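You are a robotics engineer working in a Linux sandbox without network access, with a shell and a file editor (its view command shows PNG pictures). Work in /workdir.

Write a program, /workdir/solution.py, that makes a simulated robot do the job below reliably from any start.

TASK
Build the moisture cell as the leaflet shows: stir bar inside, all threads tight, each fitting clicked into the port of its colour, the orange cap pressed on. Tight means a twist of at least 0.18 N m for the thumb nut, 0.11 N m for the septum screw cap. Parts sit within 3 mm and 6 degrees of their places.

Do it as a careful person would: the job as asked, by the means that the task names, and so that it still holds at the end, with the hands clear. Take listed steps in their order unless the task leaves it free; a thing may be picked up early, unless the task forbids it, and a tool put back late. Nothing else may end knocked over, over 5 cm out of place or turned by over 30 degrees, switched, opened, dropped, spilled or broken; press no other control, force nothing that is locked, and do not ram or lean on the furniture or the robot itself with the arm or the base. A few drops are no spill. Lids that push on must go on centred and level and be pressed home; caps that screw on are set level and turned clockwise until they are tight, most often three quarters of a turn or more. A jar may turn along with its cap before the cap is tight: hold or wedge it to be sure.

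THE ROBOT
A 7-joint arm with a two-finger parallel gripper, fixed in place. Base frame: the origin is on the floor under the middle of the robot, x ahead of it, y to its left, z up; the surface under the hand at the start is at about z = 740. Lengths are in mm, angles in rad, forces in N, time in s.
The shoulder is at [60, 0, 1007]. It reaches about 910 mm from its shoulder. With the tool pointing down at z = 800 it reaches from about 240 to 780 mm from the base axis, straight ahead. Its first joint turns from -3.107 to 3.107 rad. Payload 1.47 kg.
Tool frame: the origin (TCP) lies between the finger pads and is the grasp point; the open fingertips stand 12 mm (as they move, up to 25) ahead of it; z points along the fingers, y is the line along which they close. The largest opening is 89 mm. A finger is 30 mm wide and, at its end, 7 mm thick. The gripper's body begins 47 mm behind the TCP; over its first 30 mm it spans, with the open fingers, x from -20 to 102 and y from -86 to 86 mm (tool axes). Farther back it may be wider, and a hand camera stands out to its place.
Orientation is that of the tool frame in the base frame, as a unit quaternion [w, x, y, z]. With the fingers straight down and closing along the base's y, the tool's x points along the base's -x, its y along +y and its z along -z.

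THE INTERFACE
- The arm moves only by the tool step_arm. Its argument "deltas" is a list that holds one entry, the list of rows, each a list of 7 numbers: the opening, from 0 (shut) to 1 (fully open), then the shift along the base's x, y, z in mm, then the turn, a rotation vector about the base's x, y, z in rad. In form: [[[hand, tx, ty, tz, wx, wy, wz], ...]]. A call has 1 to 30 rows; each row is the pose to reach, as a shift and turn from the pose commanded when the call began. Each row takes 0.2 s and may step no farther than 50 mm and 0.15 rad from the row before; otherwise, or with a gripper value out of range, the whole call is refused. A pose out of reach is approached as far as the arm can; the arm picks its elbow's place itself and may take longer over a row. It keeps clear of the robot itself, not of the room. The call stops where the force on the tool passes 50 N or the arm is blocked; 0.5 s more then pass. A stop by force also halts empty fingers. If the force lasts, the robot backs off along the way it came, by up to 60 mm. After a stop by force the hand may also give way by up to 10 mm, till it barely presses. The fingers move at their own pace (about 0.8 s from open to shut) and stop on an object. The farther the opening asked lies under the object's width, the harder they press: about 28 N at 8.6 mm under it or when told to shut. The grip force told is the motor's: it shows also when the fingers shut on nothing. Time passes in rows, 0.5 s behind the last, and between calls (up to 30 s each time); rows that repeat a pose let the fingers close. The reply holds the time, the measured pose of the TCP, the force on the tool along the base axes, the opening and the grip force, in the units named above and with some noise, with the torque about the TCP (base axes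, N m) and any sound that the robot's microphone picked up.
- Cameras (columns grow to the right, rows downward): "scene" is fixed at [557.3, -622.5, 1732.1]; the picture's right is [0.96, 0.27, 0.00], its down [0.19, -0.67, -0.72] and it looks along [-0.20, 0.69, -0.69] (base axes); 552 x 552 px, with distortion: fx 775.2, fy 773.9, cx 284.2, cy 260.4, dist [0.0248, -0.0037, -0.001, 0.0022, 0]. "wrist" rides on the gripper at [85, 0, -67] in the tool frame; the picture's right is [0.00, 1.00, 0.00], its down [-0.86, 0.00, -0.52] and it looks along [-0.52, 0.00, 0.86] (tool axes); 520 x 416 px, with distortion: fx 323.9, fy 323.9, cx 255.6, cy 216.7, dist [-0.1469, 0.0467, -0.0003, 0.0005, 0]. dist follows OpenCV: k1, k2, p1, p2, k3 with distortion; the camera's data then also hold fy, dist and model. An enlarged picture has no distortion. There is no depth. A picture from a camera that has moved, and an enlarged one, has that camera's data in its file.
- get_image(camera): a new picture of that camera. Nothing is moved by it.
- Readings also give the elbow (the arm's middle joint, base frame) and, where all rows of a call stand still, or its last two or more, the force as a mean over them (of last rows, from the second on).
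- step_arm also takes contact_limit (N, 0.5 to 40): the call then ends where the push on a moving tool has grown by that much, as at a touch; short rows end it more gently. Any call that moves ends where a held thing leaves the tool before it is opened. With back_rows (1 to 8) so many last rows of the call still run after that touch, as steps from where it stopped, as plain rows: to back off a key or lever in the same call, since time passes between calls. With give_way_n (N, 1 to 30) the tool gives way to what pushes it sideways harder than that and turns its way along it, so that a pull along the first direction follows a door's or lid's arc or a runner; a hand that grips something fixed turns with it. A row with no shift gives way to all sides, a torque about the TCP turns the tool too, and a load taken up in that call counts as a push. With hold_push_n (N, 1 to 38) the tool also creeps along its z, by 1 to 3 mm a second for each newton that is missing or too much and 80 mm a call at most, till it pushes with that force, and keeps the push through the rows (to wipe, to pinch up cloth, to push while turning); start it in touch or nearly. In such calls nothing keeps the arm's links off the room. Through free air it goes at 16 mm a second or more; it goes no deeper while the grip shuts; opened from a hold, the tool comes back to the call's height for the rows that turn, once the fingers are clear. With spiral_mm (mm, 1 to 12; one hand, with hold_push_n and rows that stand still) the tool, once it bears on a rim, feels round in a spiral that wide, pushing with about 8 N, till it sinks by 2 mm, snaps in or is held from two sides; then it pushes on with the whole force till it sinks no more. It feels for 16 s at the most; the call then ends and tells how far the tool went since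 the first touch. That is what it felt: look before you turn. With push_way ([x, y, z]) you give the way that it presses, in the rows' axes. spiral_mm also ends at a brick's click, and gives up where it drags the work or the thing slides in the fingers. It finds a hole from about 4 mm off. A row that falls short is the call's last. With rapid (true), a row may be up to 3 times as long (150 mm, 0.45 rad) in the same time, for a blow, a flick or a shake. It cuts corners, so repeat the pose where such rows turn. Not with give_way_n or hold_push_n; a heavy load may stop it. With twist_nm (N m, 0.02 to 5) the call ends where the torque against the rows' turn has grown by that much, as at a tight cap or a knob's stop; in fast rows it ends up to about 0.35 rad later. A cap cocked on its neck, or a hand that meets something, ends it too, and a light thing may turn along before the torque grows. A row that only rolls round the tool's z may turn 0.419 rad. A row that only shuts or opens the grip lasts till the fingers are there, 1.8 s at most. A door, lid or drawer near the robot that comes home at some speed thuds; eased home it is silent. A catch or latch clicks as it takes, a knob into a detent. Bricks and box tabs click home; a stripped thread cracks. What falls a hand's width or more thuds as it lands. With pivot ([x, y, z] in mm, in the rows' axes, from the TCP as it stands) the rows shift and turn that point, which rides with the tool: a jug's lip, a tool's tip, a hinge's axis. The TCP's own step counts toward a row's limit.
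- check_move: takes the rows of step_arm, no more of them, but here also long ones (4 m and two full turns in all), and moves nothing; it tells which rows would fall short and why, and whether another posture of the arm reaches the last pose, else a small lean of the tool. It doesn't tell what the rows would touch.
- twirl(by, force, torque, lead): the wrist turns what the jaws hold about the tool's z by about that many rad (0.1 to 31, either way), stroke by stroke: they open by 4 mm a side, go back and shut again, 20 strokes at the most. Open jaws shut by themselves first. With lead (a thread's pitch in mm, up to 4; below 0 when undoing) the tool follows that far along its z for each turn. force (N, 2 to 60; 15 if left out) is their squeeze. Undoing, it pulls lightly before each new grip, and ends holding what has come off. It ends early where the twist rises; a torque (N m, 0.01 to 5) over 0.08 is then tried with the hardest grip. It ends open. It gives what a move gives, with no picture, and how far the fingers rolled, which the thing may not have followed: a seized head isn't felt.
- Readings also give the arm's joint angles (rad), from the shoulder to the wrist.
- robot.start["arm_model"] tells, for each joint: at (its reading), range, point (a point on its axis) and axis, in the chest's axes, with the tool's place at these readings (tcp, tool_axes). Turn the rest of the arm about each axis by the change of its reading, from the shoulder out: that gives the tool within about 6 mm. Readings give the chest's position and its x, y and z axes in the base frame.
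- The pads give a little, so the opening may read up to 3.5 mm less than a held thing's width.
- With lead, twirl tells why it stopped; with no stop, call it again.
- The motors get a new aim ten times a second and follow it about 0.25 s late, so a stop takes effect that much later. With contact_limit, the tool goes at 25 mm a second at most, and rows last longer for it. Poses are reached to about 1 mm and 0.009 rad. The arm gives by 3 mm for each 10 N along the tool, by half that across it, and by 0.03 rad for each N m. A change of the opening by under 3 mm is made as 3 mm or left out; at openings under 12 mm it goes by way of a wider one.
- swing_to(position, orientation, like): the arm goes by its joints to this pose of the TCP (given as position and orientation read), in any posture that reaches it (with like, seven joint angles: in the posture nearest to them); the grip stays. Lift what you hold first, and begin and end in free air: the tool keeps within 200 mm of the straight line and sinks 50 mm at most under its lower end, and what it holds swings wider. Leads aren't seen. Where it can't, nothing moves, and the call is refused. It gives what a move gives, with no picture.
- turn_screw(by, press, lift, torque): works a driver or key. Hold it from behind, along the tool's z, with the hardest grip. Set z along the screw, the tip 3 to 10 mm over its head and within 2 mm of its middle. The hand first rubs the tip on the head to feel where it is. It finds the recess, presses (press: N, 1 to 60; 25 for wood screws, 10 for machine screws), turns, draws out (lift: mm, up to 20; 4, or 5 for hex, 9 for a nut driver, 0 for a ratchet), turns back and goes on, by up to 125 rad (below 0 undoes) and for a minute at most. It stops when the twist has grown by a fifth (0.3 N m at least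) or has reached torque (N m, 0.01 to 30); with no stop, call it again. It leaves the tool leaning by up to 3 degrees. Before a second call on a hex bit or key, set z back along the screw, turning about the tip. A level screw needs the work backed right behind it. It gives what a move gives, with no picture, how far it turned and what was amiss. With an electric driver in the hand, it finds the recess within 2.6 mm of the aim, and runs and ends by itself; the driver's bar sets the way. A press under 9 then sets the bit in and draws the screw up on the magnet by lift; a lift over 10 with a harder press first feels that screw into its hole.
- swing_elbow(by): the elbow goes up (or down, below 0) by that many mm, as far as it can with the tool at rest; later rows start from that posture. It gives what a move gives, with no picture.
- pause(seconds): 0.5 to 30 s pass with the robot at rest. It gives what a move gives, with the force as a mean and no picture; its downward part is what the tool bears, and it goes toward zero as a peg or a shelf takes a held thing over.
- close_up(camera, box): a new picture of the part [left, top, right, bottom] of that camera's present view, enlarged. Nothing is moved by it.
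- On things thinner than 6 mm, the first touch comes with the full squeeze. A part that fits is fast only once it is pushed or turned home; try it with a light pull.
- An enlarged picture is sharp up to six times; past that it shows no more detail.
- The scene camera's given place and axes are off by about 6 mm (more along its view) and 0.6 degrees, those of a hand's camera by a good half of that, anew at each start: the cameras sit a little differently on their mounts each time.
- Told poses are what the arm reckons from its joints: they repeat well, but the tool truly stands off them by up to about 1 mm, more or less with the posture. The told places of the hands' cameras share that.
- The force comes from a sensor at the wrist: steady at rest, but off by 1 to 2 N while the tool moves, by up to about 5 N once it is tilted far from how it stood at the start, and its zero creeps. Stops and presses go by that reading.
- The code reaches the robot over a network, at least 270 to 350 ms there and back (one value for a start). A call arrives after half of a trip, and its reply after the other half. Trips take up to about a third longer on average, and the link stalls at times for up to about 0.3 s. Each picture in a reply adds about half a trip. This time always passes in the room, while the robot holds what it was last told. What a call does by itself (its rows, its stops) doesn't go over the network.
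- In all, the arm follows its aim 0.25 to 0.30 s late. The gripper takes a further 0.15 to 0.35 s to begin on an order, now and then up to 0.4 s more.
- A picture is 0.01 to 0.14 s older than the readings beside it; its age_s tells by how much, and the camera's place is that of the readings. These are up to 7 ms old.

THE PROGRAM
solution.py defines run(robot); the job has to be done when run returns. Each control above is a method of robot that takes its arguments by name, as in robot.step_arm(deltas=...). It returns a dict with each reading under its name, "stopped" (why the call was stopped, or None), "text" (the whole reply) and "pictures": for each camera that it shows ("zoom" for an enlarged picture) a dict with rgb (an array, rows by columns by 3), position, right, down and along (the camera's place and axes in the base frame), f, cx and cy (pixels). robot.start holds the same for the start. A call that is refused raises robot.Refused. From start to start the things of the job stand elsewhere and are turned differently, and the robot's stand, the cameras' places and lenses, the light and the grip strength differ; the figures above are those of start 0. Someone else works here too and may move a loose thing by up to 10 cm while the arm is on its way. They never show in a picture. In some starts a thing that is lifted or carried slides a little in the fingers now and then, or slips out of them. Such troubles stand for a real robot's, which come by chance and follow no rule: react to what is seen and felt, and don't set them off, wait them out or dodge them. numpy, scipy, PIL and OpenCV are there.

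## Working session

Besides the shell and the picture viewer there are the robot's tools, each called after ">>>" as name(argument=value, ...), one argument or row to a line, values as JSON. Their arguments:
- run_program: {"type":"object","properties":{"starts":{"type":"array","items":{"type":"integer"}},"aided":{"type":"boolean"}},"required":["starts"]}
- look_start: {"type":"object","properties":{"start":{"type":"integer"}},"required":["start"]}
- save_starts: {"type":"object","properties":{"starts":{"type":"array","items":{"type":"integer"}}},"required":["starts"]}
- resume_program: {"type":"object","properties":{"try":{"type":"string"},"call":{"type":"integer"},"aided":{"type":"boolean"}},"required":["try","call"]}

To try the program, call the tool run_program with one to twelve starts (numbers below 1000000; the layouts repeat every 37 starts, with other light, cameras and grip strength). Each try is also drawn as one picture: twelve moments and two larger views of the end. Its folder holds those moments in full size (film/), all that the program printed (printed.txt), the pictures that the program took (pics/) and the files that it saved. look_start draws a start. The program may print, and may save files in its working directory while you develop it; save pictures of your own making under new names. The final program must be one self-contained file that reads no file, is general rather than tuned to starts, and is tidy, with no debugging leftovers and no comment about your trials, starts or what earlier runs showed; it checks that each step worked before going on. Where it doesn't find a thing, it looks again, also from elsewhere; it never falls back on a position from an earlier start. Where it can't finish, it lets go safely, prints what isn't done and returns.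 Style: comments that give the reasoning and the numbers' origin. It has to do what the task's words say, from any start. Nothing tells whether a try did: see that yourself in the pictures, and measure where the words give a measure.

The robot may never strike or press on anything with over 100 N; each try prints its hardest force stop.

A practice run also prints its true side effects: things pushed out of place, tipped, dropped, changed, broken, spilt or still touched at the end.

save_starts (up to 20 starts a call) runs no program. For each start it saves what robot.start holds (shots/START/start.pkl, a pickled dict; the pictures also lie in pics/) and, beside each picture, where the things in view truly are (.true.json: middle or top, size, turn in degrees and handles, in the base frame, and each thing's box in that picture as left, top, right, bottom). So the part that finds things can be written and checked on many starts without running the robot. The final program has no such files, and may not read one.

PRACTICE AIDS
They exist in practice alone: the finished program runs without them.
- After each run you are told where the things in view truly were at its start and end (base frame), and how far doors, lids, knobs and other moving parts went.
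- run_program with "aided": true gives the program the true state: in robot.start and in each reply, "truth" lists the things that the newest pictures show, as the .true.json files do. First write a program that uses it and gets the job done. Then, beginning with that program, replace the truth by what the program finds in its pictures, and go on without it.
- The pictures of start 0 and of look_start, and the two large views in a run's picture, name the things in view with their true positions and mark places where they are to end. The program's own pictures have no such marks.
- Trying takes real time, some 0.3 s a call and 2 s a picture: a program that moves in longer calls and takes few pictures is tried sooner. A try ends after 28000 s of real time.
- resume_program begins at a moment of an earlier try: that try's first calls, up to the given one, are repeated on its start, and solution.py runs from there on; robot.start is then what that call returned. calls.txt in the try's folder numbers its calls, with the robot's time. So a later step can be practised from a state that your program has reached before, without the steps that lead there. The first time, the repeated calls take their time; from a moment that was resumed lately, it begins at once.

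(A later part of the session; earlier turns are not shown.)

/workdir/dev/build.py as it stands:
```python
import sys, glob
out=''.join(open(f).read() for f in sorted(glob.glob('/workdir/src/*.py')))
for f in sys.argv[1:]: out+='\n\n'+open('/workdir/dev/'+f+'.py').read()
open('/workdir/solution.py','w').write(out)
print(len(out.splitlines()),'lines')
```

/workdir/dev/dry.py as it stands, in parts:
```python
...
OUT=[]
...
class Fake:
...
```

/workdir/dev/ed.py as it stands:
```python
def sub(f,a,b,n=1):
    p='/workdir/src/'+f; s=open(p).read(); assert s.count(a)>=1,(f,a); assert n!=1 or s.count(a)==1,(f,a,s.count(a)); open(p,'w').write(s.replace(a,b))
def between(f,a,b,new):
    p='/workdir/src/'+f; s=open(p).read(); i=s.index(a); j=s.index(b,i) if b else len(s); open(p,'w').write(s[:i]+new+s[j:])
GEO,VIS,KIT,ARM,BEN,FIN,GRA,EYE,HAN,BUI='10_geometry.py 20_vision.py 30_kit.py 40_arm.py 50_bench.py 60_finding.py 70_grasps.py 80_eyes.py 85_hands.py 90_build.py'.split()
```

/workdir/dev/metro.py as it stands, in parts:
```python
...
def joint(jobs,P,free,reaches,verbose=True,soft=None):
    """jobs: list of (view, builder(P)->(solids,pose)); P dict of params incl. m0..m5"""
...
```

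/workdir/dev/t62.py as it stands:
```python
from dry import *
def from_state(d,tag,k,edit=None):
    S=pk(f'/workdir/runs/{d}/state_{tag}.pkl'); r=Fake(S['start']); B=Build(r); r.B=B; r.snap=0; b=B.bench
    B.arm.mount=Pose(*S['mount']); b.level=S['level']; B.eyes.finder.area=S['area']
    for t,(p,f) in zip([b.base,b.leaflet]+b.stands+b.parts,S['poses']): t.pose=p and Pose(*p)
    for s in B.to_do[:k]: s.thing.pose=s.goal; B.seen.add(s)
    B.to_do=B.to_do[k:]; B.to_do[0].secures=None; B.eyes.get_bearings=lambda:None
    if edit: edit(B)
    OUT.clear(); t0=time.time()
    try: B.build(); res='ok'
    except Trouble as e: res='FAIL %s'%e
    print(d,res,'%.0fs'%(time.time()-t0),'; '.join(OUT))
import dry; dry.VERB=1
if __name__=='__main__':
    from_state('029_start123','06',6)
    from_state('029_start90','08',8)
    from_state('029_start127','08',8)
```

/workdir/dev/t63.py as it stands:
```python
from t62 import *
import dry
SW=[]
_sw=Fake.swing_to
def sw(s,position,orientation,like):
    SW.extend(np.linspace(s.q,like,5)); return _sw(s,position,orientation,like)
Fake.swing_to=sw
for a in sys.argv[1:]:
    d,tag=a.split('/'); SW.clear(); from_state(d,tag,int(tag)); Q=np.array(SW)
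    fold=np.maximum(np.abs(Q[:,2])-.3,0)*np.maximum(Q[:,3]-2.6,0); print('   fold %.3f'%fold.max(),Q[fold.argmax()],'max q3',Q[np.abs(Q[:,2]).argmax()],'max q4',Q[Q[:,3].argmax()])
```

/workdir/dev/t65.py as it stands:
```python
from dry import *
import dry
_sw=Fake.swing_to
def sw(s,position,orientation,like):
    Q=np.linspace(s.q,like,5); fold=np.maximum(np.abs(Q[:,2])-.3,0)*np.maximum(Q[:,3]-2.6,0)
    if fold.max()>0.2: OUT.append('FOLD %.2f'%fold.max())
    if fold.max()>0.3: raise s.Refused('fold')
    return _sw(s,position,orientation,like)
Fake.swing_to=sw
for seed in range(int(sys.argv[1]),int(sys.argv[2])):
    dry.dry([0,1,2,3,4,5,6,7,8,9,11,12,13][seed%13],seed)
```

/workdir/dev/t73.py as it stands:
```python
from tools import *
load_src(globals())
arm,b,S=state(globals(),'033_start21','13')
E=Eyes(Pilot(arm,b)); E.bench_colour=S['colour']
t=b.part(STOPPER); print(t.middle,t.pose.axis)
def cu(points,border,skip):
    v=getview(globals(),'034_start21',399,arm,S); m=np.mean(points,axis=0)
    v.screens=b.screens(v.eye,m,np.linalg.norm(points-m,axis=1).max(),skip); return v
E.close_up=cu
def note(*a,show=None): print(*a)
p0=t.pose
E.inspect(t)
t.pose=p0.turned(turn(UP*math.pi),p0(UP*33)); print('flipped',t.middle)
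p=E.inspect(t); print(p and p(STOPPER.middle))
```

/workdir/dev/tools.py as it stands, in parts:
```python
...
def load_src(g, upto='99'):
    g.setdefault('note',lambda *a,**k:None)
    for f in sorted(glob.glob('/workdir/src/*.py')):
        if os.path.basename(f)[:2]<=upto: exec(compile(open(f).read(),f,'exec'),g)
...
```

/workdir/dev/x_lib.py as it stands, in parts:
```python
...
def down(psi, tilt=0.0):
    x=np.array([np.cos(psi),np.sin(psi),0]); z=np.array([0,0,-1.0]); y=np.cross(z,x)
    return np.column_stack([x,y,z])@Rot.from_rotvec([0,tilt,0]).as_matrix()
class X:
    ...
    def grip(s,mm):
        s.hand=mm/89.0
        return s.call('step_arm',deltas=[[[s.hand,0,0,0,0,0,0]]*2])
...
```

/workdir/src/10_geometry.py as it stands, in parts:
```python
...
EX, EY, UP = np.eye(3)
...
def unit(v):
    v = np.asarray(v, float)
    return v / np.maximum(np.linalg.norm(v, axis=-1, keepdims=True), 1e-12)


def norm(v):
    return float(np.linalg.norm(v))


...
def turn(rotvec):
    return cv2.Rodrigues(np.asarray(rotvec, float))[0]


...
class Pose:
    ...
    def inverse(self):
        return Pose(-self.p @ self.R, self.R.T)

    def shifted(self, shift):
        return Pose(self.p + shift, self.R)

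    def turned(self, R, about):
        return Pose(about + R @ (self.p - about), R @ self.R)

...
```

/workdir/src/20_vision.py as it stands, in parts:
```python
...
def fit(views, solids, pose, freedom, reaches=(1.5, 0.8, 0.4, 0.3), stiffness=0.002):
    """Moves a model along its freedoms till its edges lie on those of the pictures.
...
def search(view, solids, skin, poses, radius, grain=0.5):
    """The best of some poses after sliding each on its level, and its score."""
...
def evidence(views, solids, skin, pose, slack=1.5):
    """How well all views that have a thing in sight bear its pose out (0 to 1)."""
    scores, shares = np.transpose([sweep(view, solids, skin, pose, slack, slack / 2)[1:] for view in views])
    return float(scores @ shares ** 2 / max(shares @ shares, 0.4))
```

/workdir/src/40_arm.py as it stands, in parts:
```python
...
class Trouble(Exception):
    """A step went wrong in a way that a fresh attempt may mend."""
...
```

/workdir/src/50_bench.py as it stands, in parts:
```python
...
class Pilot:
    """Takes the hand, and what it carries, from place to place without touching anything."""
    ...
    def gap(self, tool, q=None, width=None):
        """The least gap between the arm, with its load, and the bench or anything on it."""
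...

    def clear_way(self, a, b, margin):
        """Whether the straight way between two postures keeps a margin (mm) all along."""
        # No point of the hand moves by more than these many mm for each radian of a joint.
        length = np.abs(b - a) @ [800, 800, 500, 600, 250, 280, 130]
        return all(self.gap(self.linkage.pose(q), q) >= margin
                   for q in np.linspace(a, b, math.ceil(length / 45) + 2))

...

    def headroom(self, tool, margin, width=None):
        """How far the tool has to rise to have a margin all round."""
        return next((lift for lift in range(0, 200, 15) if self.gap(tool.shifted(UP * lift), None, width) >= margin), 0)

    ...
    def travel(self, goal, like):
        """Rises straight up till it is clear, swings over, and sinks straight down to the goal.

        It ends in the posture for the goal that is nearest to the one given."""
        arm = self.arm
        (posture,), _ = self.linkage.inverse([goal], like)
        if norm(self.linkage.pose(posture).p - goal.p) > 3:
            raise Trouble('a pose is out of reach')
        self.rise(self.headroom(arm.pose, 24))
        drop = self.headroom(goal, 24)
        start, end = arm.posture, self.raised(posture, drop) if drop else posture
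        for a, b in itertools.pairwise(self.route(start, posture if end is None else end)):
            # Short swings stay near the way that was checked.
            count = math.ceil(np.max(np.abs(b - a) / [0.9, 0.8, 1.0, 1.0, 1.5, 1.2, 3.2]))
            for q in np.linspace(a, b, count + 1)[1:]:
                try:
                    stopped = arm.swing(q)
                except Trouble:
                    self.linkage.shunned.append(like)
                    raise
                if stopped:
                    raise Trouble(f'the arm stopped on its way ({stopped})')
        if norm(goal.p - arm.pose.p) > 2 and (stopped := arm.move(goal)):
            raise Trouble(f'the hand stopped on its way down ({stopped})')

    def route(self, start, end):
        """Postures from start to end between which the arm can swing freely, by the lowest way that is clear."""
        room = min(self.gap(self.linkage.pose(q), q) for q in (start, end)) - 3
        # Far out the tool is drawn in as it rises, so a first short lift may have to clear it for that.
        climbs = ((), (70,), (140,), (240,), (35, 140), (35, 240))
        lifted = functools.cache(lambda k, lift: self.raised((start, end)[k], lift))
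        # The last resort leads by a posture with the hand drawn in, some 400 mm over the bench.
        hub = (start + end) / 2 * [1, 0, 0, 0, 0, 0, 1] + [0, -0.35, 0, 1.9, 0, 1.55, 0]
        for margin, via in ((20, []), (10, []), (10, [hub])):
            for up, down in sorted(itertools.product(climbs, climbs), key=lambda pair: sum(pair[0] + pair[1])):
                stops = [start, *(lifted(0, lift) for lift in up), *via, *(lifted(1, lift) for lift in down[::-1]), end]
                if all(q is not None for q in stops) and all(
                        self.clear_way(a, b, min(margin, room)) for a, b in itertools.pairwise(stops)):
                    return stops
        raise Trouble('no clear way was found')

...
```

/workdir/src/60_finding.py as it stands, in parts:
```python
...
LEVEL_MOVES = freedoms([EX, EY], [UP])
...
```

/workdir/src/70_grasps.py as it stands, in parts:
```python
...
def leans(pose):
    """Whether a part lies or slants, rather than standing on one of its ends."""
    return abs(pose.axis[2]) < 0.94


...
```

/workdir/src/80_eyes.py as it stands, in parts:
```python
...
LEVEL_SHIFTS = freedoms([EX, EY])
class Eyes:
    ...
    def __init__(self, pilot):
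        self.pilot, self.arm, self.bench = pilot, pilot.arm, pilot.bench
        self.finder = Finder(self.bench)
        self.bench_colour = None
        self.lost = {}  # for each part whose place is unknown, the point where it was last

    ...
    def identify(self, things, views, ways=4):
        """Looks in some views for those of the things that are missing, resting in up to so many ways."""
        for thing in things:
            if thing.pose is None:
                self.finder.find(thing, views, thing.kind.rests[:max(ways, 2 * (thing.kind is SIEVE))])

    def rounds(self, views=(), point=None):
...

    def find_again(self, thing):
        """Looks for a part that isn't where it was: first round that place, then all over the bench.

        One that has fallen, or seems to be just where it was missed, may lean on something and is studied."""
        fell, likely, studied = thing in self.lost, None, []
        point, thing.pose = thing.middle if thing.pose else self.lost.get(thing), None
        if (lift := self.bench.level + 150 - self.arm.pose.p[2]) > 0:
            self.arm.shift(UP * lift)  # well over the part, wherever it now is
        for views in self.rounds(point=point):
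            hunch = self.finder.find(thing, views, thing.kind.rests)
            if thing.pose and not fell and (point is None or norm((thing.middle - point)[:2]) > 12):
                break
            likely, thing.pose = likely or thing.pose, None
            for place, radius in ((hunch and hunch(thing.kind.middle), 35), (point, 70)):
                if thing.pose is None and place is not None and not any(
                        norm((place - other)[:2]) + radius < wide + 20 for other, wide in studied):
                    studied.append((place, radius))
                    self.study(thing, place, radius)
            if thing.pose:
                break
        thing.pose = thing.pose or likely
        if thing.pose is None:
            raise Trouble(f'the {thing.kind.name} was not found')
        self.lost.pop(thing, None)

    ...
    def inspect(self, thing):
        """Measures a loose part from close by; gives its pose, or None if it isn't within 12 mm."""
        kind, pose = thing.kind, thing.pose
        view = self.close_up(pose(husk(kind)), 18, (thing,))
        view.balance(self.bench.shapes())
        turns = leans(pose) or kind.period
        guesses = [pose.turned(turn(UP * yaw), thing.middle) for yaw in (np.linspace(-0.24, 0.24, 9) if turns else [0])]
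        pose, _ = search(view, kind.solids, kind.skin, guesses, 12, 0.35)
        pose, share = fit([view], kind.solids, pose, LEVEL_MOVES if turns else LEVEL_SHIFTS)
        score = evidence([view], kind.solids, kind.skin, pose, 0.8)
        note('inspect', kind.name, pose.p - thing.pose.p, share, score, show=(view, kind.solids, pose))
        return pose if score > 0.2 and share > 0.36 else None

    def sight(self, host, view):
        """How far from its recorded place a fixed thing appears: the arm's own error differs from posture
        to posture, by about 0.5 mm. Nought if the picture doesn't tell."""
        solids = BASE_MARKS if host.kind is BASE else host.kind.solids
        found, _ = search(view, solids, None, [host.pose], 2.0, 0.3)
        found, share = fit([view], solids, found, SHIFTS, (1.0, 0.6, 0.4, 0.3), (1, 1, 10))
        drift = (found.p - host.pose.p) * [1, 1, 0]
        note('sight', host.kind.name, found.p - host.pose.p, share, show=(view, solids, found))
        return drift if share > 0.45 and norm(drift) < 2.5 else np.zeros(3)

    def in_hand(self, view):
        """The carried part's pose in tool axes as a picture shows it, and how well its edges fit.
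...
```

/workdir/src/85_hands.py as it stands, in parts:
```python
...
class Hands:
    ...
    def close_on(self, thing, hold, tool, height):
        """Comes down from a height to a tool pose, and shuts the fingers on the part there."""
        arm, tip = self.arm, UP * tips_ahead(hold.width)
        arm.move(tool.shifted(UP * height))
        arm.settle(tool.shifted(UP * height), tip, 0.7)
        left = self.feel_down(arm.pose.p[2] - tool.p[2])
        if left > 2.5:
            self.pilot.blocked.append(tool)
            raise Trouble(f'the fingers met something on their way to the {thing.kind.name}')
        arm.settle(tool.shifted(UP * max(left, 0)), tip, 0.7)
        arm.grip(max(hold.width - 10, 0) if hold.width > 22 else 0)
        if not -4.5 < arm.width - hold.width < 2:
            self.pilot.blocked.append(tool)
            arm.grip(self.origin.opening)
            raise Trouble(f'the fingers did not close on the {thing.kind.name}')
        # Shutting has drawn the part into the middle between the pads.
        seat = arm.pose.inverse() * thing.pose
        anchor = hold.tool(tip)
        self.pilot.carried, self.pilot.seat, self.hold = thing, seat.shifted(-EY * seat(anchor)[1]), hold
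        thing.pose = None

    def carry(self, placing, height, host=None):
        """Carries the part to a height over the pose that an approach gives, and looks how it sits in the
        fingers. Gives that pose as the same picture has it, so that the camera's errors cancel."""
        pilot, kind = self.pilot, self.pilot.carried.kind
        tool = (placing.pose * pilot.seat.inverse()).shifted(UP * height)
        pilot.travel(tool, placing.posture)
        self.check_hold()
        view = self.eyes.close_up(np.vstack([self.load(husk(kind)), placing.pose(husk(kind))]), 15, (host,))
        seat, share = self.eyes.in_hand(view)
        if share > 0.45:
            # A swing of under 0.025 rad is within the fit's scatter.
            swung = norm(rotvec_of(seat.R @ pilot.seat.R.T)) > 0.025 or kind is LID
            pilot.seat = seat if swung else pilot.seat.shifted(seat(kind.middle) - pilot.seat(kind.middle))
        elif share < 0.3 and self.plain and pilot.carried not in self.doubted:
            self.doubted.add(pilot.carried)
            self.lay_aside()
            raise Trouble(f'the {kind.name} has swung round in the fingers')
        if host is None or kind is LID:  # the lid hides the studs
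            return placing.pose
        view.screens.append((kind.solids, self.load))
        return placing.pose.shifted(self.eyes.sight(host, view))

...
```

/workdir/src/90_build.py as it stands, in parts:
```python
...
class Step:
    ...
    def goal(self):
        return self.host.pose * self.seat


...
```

```bash
cd /workdir; sed -n 1,276p src/40_arm.py
```

```text
# ---------------------------------------------------------------- the arm

FULL_OPEN = 89.0


class Trouble(Exception):
    """A step went wrong in a way that a fresh attempt may mend."""


def tips_ahead(width):
    """How far the fingertips stand ahead of the TCP: they swing on 55 mm links, from 12 to 25."""
    return math.sqrt(55 ** 2 - (width / 2 - 8.9) ** 2) - 30


def tool_down(p, yaw, pitch=0.0):
    """Fingers down, the camera's side towards `yaw`; a pitch swings the fingers towards that side."""
    return Pose(p, np.column_stack([heading(yaw), heading(yaw - math.pi / 2), -UP]) @ turn(EY * pitch))


def finger_solids(width):
    tip = tips_ahead(width)
    return [block for side in (-1, 1) for block in (
        Block((-16.5, 16.5), (side * width / 2, side * (width / 2 + 9)), (tip - 45, tip)),
        Block((-16.5, 16.5), (side * (width / 2 + 6), side * (width / 2 + 16)), (tip - 62, tip - 14)),
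        Block((-14, 14), (side * (width / 2 + 6), side * (width / 2 + 40)), (tip - 72, tip - 48)))]


def lattice(x, y, z, spacing):
    """Points on the faces of a box."""
    axes = [np.linspace(a, b, max(2, math.ceil(abs(b - a) / spacing) + 1)) for a, b in (x, y, z)]
    points = np.array(list(itertools.product(*axes)))
    return points[((points == points[0]) | (points == points[-1])).any(1)]


# Body, camera, camera bracket and the box on the far side, in tool axes.
HAND_BODY = [((-21, 21), (-50, 50), (-85, -47)), ((-34, 34), (-50, 50), (-155, -95)),
             ((68, 108), (-15, 15), (-100, -54)), ((35, 68), (-7, 7), (-140, -100)),
             ((-64, -30), (-21, 21), (-137, -82))]


@functools.cache
def hand_points(width, tight=False):
    """Points on the hand at an opening (whole mm), each with the room that it needs round it.

    For tight places the margins are smaller, and the points closer so that no stud slips between them."""
    tip, points, room = tips_ahead(width), [], []
    for rise in (0, 3, 7, 12, 18, 25, 33, 42, 52, 61):
        # A finger is 7 mm thick at its end and thickens towards its joint; its corners are rounded.
        half = 12.5 if rise == 0 else 15.5
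        ring = lattice((-half, half), (width / 2, width / 2 + 7 + 0.42 * rise), (0, 0), 4.5)[::2]
        ring = ring[(np.abs(ring[:, 0]) == half) | (ring[:, 1] == ring[0, 1]) | (ring[:, 1] == ring[-1, 1])
                    | (rise == 0)]
        points.append(ring + UP * (tip - rise))
        room.append(np.full(len(ring), (0.5 + 0.05 * rise) * (0.4 if tight else 1)))
    joint, elbow = np.array([0, width / 2 + 33, tip - 61]), np.array([0, 58 + 0.33 * width, -52 - 0.3 * width])
    link = np.array([joint + (elbow - joint) * t + EX * x for t in np.linspace(0, 1, 6) for x in (-8, 0, 8)])
    finger = np.vstack(points + [link])
    room = np.concatenate(room + [np.full(len(link), 5.0 if tight else 7.0)])
    body = np.vstack([lattice(*spans, 7.5 if tight else 13) for spans in HAND_BODY])
    return (np.vstack([finger, finger * [1, -1, 1], body]),
            np.concatenate([room, room, np.full(len(body), 3.0 if tight else 7.0)]))


class Linkage:
    """The arm's joints as robot.start describes them; all methods take many postures at once."""

    def __init__(self, start):
        model, chest = start['arm_model'], np.array(start['chest position'])
        self.at = np.array(model['at'])
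        self.low, self.high = np.array(model['range']).T
        self.points, self.axes = np.array(model['point']) + chest, unit(model['axis'])
        self.tool = Pose(model['tcp'] + chest, Rotation.from_matrix(np.transpose(model['tool_axes'])).as_matrix())
        self.shoulder = self.points[1]
        # Past these bends the hand would come near the forearm.
        self.low[5], self.high[5] = max(self.low[5], -1.5), min(self.high[5], 2.3)
        self.shunned = []  # postures to which the robot has refused to swing

    def forward(self, q):
        """Tool axes and places, and the joints' points and axes."""
        R, p = np.tile(np.eye(3), (len(q), 1, 1)), np.zeros((len(q), 3))
        points, axes = [], []
        for k, (point, axis) in enumerate(zip(self.points, self.axes)):
            points.append(R @ point + p)
            axes.append(R @ axis)
            K, a = np.cross(np.eye(3), axis), (q[:, k] - self.at[k])[:, None, None]
            R = R @ (np.eye(3) + np.sin(a) * K + (1 - np.cos(a)) * (K @ K))
            p = points[-1] - R @ point
        return R @ self.tool.R, R @ self.tool.p + p, np.stack(points, 1), np.stack(axes, 1)

    def inverse(self, poses, seed=None):
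        """Elbow-up postures for tool poses, and how awkward each is (infinite if out of reach)."""
        want_R, want_p = np.array([pose.R for pose in poses]), np.array([pose.p for pose in poses])
        if seed is None:
            wrist = want_p - 240 * want_R[:, :, 2] - self.shoulder
            q = np.tile([0, 0, 0, 1.7, 0, 1.3, 0.0], (len(poses), 1))
            q[:, 0] = np.arctan2(wrist[:, 1], wrist[:, 0])
            # Roll the hand as it would be rolled after standing the wanted pose upright.
            level = [shortest_turn(pose.axis, -UP) @ pose.R[:, 0] for pose in poses]
            q[:, 6] = wrap(q[:, 0] - [bearing(x) for x in level])
            q[:, 5] -= 1.2 * (want_R[:, :2, 2] * unit(wrist[:, :2])).sum(1)
        else:
            q = np.tile(np.array(seed, float), (len(poses), 1))
        swivel = q[0, 2]
        for k in range(45):
            q = np.clip(q, self.low + 0.06, self.high - 0.06)
            R, p, points, axes = self.forward(q)
            # Lengths count in units of 300 mm, to weigh about as much as angles.
            miss = np.hstack([(want_p - p) / 300, Rotation.from_matrix(want_R @ R.transpose(0, 2, 1)).as_rotvec()])
            J = np.concatenate([np.cross(axes, p[:, None] - points) / 300, axes], 2).transpose(0, 2, 1)
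            # The spare joint keeps the others off their ends, and else the elbow where it began. Swivelling
            # would hardly open a folded elbow, and only bring the forearm against the shoulder.
            wish = (np.maximum(self.low + 0.35 - q, 0) - np.maximum(q - self.high + 0.35, 0)) * 0.8
            wish[:, 2] += 0.25 * (swivel - q[:, 2])
            wish[:, 3] = 0
            wish *= k < 35
            grown = J @ J.transpose(0, 2, 1) + np.eye(6) * (0.02 if k < 12 else 0.001)
            step = wish + (J.transpose(0, 2, 1) @ np.linalg.solve(grown, miss[..., None] - J @ wish[..., None]))[..., 0]
            q = q + step * np.minimum(1, 0.4 / np.maximum(np.abs(step).max(1, keepdims=True), 1e-9))
        room = np.minimum(q - self.low, self.high - q)
        weakest = np.linalg.svd(J, compute_uv=False)[:, -1]
        fold = np.maximum(np.abs(q[:, 2]) - 0.3, 0) * np.maximum(q[:, 3] - 2.6, 0)
        # Awkward are joints near their ends, a stretched arm, an elbow far back where no camera sees it,
        # and an arm that is folded up sideways.
        awkward = (8 * np.maximum(0.4 - room, 0).sum(1) + 25 * np.maximum(0.22 - weakest, 0) + 0.3 * q[:, 2] ** 2
                   + 0.2 * q[:, 4] ** 2 + 6 * np.maximum(-0.55 - q[:, 1], 0) + 40 * fold)
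        for posture in self.shunned:
            awkward += 6 * (np.abs(q - posture)[:, :6].max(1) < 0.4)
        reached = (np.abs(miss).max(1) < 1e-3) & (room.min(1) > 0.05) & (q[:, 3] > 0.6) & (fold < 0.15)
        return q, np.where(reached, awkward, np.inf)

    def pose(self, q):
        R, p, _, _ = self.forward(np.array([q]))
        return Pose(p[0], R[0])

    def give(self, q):
        """How far (mm, rad) the tool yields to each N and N m: as the robot's data say, and by another
        1.2 mrad for each N m on a joint. The joints' share sends a tool that is pushed up outward as well."""
        R, p, points, axes = (a[0] for a in self.forward(np.array([q])))
        J = np.hstack([np.cross(axes, p - points) / 1000, axes]).T
        wrist = linalg.block_diag(R @ np.diag([0.15, 0.15, 0.3]) @ R.T, 0.03 * np.eye(3))
        return wrist + np.diag([1.2] * 3 + [0.0012] * 3) @ J @ J.T

    def limbs(self, q):
        """Balls that enclose the wrist, the forearm and the elbow: centres and radii."""
        R, p, points, _ = (a[0] for a in self.forward(np.array([q])))
        wrist = [p - R[:, 2] * back for back in (170, 210, 250)]
        forearm = np.linspace(points[5], points[3], 8)
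        return np.vstack([wrist, forearm]), np.array([52] * 3 + [62, 62] + [75] * 6)


class Arm:
    """The robot's controls in terms of poses."""

    def __init__(self, robot):
        self.robot, self.reading = robot, robot.start
        self.linkage = Linkage(robot.start)
        self.opening = min(FULL_OPEN, self.reading['width'] + 0.5)
        self.lens = View(robot.start['pictures']['wrist'])
        self.camera_in_tool = self.linkage.tool.inverse() * self.lens.told
        self.mount = Pose()
        self.zero = np.zeros(6)
        self.clicked = False  # whether a click has been heard since this was last reset

    def call(self, control, **arguments):
        try:
            reply = getattr(self.robot, control)(**arguments)
        except self.robot.Refused as refusal:
            raise Trouble(f'{control} was refused: {refusal}') from refusal
        if 'position' in reply:
            self.reading = reply
        self.clicked |= any(line.startswith('heard') and ('snap' in line or 'click' in line)
                            for line in reply['text'].splitlines())
        return reply

    @property
    def pose(self):
        w, x, y, z = self.reading['orientation']
        return Pose(self.reading['position'], Rotation.from_quat([x, y, z, w]).as_matrix())

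    @property
    def posture(self):
        return np.array(self.reading['joint angles'])

    @property
    def width(self):
        return self.reading['width']

    @property
    def wrench(self):
        """Force and torque on the tool, over what the sensor read when it was last known to be free."""
        force = self.reading.get('mean force', self.reading['wrist_force'])
        return np.array([*force, *self.reading['torque']]) - self.zero

    def tare(self):
        self.zero = self.zero + self.wrench

    def rows(self, steps, **options):
        """Runs rows of (shift, turn) from the commanded pose; gives why it stopped, or None."""
        hand = self.opening / FULL_OPEN
        return self.call('step_arm', deltas=[[[hand, *map(float, step)] for step in steps]], **options)['stopped']

    def shift(self, shift, rotvec=(0, 0, 0), stride=30.0, **options):
        """A straight move by so much, `stride` mm a row."""
        move = np.concatenate([shift, rotvec])
        count = max(1, math.ceil(norm(shift) / stride), math.ceil(norm(rotvec) / 0.12))
        for first in range(0, count, 30):
            stopped = self.rows([move * (k + 1) / count for k in range(min(30, count - first))], **options)
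            if stopped:
                return stopped
        return None

    def move(self, pose, stride=30.0, **options):
        now = self.pose
        return self.shift(pose.p - now.p, rotvec_of(pose.R @ now.R.T), stride, **options)

    def settle(self, pose, point=(0, 0, 0), within=0.4):
        """Nudges the tool till a point that rides with it stands over its place.

        Each move ends some 0.3 mm off at random, so small misses are averaged rather than chased."""
        for count in (2, 3, 4):
            miss = pose(point) - self.pose(point)
            if norm(miss * [1, 1, 0.4]) < within * count / 2:
                break
            self.shift(miss if norm(miss) > 1.4 else miss / count)

    def bear(self, force, point):
        """Moves the commanded pose so that the tool pushes straight down through a point with a force."""
        wanted = force * np.concatenate([UP, np.cross(point - self.pose.p, UP) / 1000])
        move = self.linkage.give(self.posture) @ (self.wrench - wanted)
        self.shift(move[:3], move[3:], stride=4.0)

    def grip(self, opening):
        self.opening = float(np.clip(opening, 0, FULL_OPEN))
        self.rows(np.zeros((2, 6)))

    def swing(self, q, splits=2):
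        """Goes to a posture by the joints. A refused swing is halved: its way may have sagged too far."""
        pose = self.linkage.pose(q)
        x, y, z, w = Rotation.from_matrix(pose.R).as_quat().tolist()
        try:
            return self.call('swing_to', position=pose.p.tolist(), orientation=[w, x, y, z], like=q.tolist())['stopped']
        except Trouble:
            if not splits:
                raise
        return self.swing((self.posture + q) / 2, splits - 1) or self.swing(q, splits - 1)

    def camera_at(self, tool):
        return tool * self.camera_in_tool * self.mount

    def viewpoint(self, point, distance, yaw, pitch=0.0):
        """The tool pose that has a point on the camera's axis, at a distance."""
        camera = self.camera_at(tool_down((0, 0, 0), yaw, pitch))
        return tool_down(point - camera.axis * distance - camera.p, yaw, pitch)

    def look(self, points=None, border=0.0):
        """A picture of the hand camera, enlarged to frame some points with a border (mm) if given."""
        if points is None:
            picture = self.call('get_image', camera='wrist')['pictures']['wrist']
        else:
            camera, size = self.camera_at(self.pose), self.lens.size
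            pixels = self.lens.project(np.atleast_2d(points), camera)
            pad = border * self.lens.focal[0] / max(camera.local(np.atleast_2d(points))[:, 2].mean(), 50)
            # Beyond six times an enlargement shows no more detail.
            half = size / 2 * np.clip(((np.ptp(pixels, axis=0) + 2 * pad) / size).max(), 1 / 6, 1)
            centre = np.clip((pixels.min(0) + pixels.max(0)) / 2, half, size - half)
            box = np.round([*(centre - half), *(centre + half)]).astype(int).tolist()
            picture = self.call('close_up', camera='wrist', box=box)['pictures']['zoom']
        # The camera's told place and the tool's differ by a millimetre or so; all is reckoned from the tool's.
        view = View(picture)
        view.tool = Pose(self.pose.p, view.told.R @ self.camera_in_tool.R.T)
        view.told = view.tool * self.camera_in_tool
        view.camera = view.told * self.mount
        view.fingers = [(finger_solids(self.width), view.tool)]
        return view
```

```bash
cd /workdir/dev; sed -i "1s/.*/SKIP=(); RESUME=None/" y1.py; cat > _e.py <<'EOF'
from ed import *
between(BEN,"    def clear_way(self, a, b, margin):","    def headroom(",'''    def clear_way(self, a, b, margin, ends):
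        """Whether the straight way between two postures keeps a margin (mm) all along.

        The journey's ends, given as (place, room), may be tighter; the room has to grow with the distance from them."""
        # No point of the hand moves by more than these many mm for each radian of a joint.
        length = np.abs(b - a) @ [800, 800, 500, 600, 250, 280, 130]
        return all(self.gap(tool, q) >= min(margin, *(room - 3 + 0.1 * norm(tool.p - place) for place, room in ends))
                   for q in np.linspace(a, b, math.ceil(length / 45) + 2) for tool in [self.linkage.pose(q)])

    def inward(self, tool):
        return unit((self.linkage.shoulder - tool.p) * [1, 1, 0])

    def raised(self, q, lift):
        """The posture with the tool lifted, and drawn in if it is far out; None if there is none."""
        tool = self.linkage.pose(q)
        lifted = [tool.shifted(UP * lift + self.inward(tool) * pull) for pull in (0, 50, 110)]
        return next((posture for posture, cost in zip(*self.linkage.inverse(lifted, q)) if cost < np.inf), None)

    def poised(self, goal, q):
        """The posture from which the tool sinks to a goal: straight over it, with room all round.

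        Far out that may be beyond reach; then it is the one with most room of those that have a clear way down."""
        drop = self.headroom(goal, 24)
        shifts = [UP * lift + self.inward(goal) * pull for lift in range(drop, 0, -15) for pull in (0, 25, 50)]
        best, most = q, self.gap(goal)
        least = min(most, 10) - 1
        for shift in shifts:
            (posture,), (cost,) = self.linkage.inverse([goal.shifted(shift)], q)
            if cost < np.inf and shift is shifts[0]:
                return posture
            gaps = [self.gap(goal.shifted(part)) for part in np.linspace(shift, 0, 8)] if cost < np.inf else [most]
            if min(gaps) > least and min(gaps[0], 24) > most:
                best, most = posture, gaps[0]
        return best

''')
sub(BEN,'''        drop = self.headroom(goal, 24)
        start, end = arm.posture, self.raised(posture, drop) if drop else posture
        for a, b in itertools.pairwise(self.route(start, posture if end is None else end)):
''','''        for a, b in itertools.pairwise(self.route(arm.posture, self.poised(goal, posture))):
''')
sub(BEN,'''        room = min(self.gap(self.linkage.pose(q), q) for q in (start, end)) - 3
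''','''        ends = [(tool.p, self.gap(tool, q)) for q in (start, end) for tool in [self.linkage.pose(q)]]
''')
sub(BEN,"self.clear_way(a, b, min(margin, room)) for","self.clear_way(a, b, margin, ends) for")

sub(EYE,'''        turns = leans(pose) or kind.period
        guesses = [pose.turned(turn(UP * yaw), thing.middle) for yaw in (np.linspace(-0.24, 0.24, 9) if turns else [0])]
        pose, _ = search(view, kind.solids, kind.skin, guesses, 12, 0.35)
        pose, share = fit([view], kind.solids, pose, LEVEL_MOVES if turns else LEVEL_SHIFTS)
        score = evidence([view], kind.solids, kind.skin, pose, 0.8)
        note('inspect', kind.name, pose.p - thing.pose.p, share, score, show=(view, kind.solids, pose))
        return pose if score > 0.2 and share > 0.36 else None
''','''        turns = leans(pose) or kind.period

        def measured(guess):
            guesses = [guess.turned(turn(UP * yaw), guess(kind.middle))
                       for yaw in (np.linspace(-0.24, 0.24, 9) if turns else [0])]
            found, _ = search(view, kind.solids, kind.skin, guesses, 12, 0.35)
            found, share = fit([view], kind.solids, found, LEVEL_MOVES if turns else LEVEL_SHIFTS)
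            return share, evidence([view], kind.solids, kind.skin, found, 0.8), found

        share, score, found = measured(pose)
        if leans(pose):
            # From afar a lying part looks much the same end for end, with its thick stretch where it is.
            other = measured(pose.turned(turn(UP * math.pi), pose(UP * np.mean(kind.grip[1:]))))
            note('flipped', kind.name, share, score, other[:2])
            if other[0] + other[1] > share + score + 0.25:
                share, score, found = other
        note('inspect', kind.name, found.p - pose.p, share, score, show=(view, kind.solids, found))
        return found if score > 0.2 and share > 0.36 else None
''')
sub(EYE,"self.lost = {}  # for each part whose place is unknown, the point where it was last","self.lost = {}  # for each part whose place is unknown or in doubt, the point where it was last")
sub(EYE,'''    def find_again(self, thing):
''','''    def make_sure_of(self, thing):
        if thing.pose is None or thing in self.lost:
            self.find_again(thing)

    def find_again(self, thing):
''')
sub(BUI,'''            if thing.pose is None:
                self.eyes.find_again(thing)
''','''            self.eyes.make_sure_of(thing)
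''',2)
sub(HAN,'''            self.pilot.blocked.append(tool)
            raise Trouble(f'the fingers met something on their way to the {thing.kind.name}')
''','''            raise self.missed(thing, tool, 'met something on their way to')
''')
sub(HAN,'''            self.pilot.blocked.append(tool)
            arm.grip(self.origin.opening)
            raise Trouble(f'the fingers did not close on the {thing.kind.name}')
''','''            arm.grip(self.origin.opening)
            raise self.missed(thing, tool, 'did not close on')
''')
sub(HAN,'''    def carry(self, placing, height, host=None):
''','''    def missed(self, thing, tool, how):
        """The trouble of a grasp that failed. The part may lie otherwise than recorded, so it is studied afresh."""
        self.pilot.blocked.append(tool)
        self.eyes.lost[thing] = thing.middle
        return Trouble(f'the fingers {how} the {thing.kind.name}')

    def carry(self, placing, height, host=None):
''')
EOF
python _e.py; grep -n "def leans" -A4 ../src/*; python t73.py; python t63.py 033_start23/04
```

```text
../src/70_grasps.py:10:def leans(pose):
../src/70_grasps.py-11-    """Whether a part lies or slants, rather than standing on one of its ends."""
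../src/70_grasps.py-12-    return abs(pose.axis[2]) < 0.94
../src/70_grasps.py-13-
../src/70_grasps.py-14-
[629.85 449.43 747.93] [-0.65 -0.76  0.  ]
flipped port stopper 0.8897099494934082 0.742180347442627 (0.4753139615058899, 0.3773915767669678)
inspect port stopper [0.14 0.36 0.  ] 0.8897099494934082 0.742180347442627
flipped [619.47 437.26 747.93]
flipped port stopper 0.4641963839530945 0.37727245688438416 (0.8897055387496948, 0.742180347442627)
inspect port stopper [42.98 50.57  0.  ] 0.8897055387496948 0.742180347442627
[629.97 449.81 747.93]
033_start23 ok 66s thunut 2.4+3.5; thunut 2.4+0.0; septum 7.6+0.0; sepcap 0.9+0.0; park drying tube; dryube 3.2+0.0; siedge 2.0+0.0; oracap 0.7+0.0; dostip 2.3+0.0; HIT load/glass cell in dosing tip -10.3; HIT hand/septum screw cap in dosing tip -0.3; eleode 1.1+0.0; HIT load/glass cell in electrode -10.3; porper 3.8+0.1; draube 2.0+0.0; HIT load/glass cell in drain tube -10.3
   fold 0.000 [ 1.18 -0.86 -0.77  2.07 -0.57  1.74 -2.64] max q3 [ 1.18 -0.86 -0.77  2.07 -0.57  1.74 -2.64] max q4 [ 0.86  0.03 -0.    2.56  0.    0.55  2.4 ]
```

```bash
cd /workdir/dev; sed -i "s#glob.glob('/workdir/src/\*.py')#glob.glob(os.environ.get('SRC','/workdir/src')+'/*.py')#" tools.py; ls /tmp/src_032 | head -3; (SRC=/tmp/src_032 python t63.py 033_start23/04 > /tmp/old23.txt 2>&1 &) ; cat > t74.py <<'EOF'
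from t62 import *
import dry
_p=Pilot.poised
def p2(s,goal,q):
    r=_p(s,goal,q); t=s.linkage.pose(r); d=t.p-goal.p; drop=s.headroom(goal,24)
    if norm(d-UP*drop)>2: print('  poised',s.arm.robot.B.to_do[0].thing.kind.name,drop,d.round(),'gap goal %.1f end %.1f'%(s.gap(goal),s.gap(t)))
    return r
Pilot.poised=p2
_a=Fake.audit
def a2(s,pose,w):
    n=len(OUT); _a(s,pose,w)
    if len(OUT)>n and 'glass' not in OUT[-1]: print('  ',OUT[-1],[f.name for f in traceback.extract_stack()[-9:-1]])
Fake.audit=a2
for a in sys.argv[1:]:
    d,tag=a.split('/'); from_state(d,tag,int(tag))
EOF
python t74.py 033_start23/04; cat /tmp/old23.txt
```

```text
10_geometry.py
20_vision.py
30_kit.py
  poised thumb nut 30 [ 0. -0.  0.] gap goal 12.1 end 12.1
   HIT hand/septum screw cap in dosing tip -0.3 ['carry_out', 'insert', 'lower', 'feel_down', 'shift', 'rows', 'call', 'step_arm']
033_start23 ok 82s thunut 2.4+3.5; thunut 2.4+0.0; septum 7.6+0.0; sepcap 0.9+0.0; park drying tube; dryube 3.2+0.0; siedge 2.0+0.0; oracap 0.7+0.0; dostip 2.3+0.0; HIT load/glass cell in dosing tip -10.3; HIT hand/septum screw cap in dosing tip -0.3; eleode 1.1+0.0; HIT load/glass cell in electrode -10.3; porper 3.8+0.1; draube 2.0+0.0; HIT load/glass cell in drain tube -10.3
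033_start23 ok 82s thunut 2.4+3.5; HIT hand/lid in thumb nut -3.5; HIT hand/seal ring in thumb nut -3.3; thunut 2.4+0.0; septum 7.6+0.0; sepcap 0.9+0.0; park drying tube; dryube 3.2+0.0; siedge 2.0+0.0; oracap 0.7+0.0; dostip 2.3+0.0; HIT load/glass cell in dosing tip -10.3; HIT hand/septum screw cap in dosing tip -0.3; eleode 1.1+0.0; HIT load/glass cell in electrode -10.3; porper 3.8+0.1; draube 2.0+0.0; HIT load/glass cell in drain tube -10.3
   fold 0.000 [ 1.18 -0.86 -0.77  2.07 -0.57  1.74 -2.64] max q3 [ 1.18 -0.86 -0.77  2.07 -0.57  1.74 -2.64] max q4 [ 0.86  0.03 -0.    2.56  0.    0.55  2.4 ]
```

```bash
cd /workdir/dev; export OMP_NUM_THREADS=1 OPENBLAS_NUM_THREADS=1; (timeout 560 python t65.py 0 13 > /tmp/d_a.txt 2>&1 &); timeout 560 python t65.py 13 26 > /tmp/d_b.txt 2>&1; sleep 5; cat /tmp/d_a.txt /tmp/d_b.txt | sed 's/HIT load\/glass[^;]*;\?//g' | cut -c1-260
```

```text
0 0 ok 291 calls 63s | HIT hand/glass cell in stir bar -10.4; HIT hand/glass cell in seal ring -4.2;   
1 1 ok 286 calls 101s | HIT hand/glass cell in stir bar -10.4; HIT hand/glass cell in seal ring -4.2;   
2 2 ok 289 calls 71s | HIT hand/glass cell in stir bar -10.4; HIT hand/glass cell in seal ring -4.2; park septum screw cap;   
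3 3 ok 324 calls 77s | park septum; park stir bar; HIT hand/glass cell in stir bar -10.4; HIT hand/glass cell in seal ring -4.2; park drying tube;   
4 4 ok 314 calls 77s | HIT hand/glass cell in stir bar -10.4; HIT hand/glass cell in seal ring -4.2; park thumb nut; park drying tube;  HIT hand/septum screw cap in dosing tip -0.3;  
5 5 ok 290 calls 68s | HIT hand/glass cell in stir bar -10.4; HIT hand/glass cell in seal ring -4.2; park drying tube;   
6 6 ok 286 calls 58s | HIT hand/glass cell in stir bar -10.4; HIT hand/glass cell in seal ring -4.2;   
0 13 ok 279 calls 49s | HIT hand/glass cell in stir bar -10.4; HIT hand/glass cell in seal ring -4.2;   
1 14 ok 301 calls 90s | park drying tube; HIT hand/glass cell in stir bar -10.9; HIT hand/glass cell in seal ring -4.2;   
2 15 ok 272 calls 60s | HIT hand/glass cell in stir bar -10.4; HIT hand/glass cell in seal ring -4.2;   
3 16 ok 298 calls 92s | HIT hand/glass cell in stir bar -10.7; HIT hand/glass cell in seal ring -4.2; park thumb nut;   
4 17 ok 285 calls 67s | HIT hand/glass cell in stir bar -10.4; HIT hand/glass cell in seal ring -4.2;  HIT hand/septum screw cap in dosing tip -0.3;  
5 18 ok 275 calls 58s | HIT hand/glass cell in stir bar -10.4; HIT hand/glass cell in seal ring -4.2;   
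6 19 ok 300 calls 50s | HIT hand/glass cell in stir bar -10.4; HIT hand/glass cell in seal ring -4.2; park septum screw cap;   
```

```bash
cd /workdir/dev; head -1 y1.py; python build.py hook y1; python -m py_compile ../solution.py && echo ok; export OMP_NUM_THREADS=1 OPENBLAS_NUM_THREADS=1; df -h /workdir | tail -1; ls ../runs | tail -5; (nohup nice -n 15 python t65.py 26 80 > /tmp/d_c.txt 2>&1 &)
```

```text
SKIP=(); RESUME=None
2678 lines
ok
/dev/vda        252G  9.8G   72G  12% /
032_start31
033_start21
033_start23
033_start24
034_start21
```

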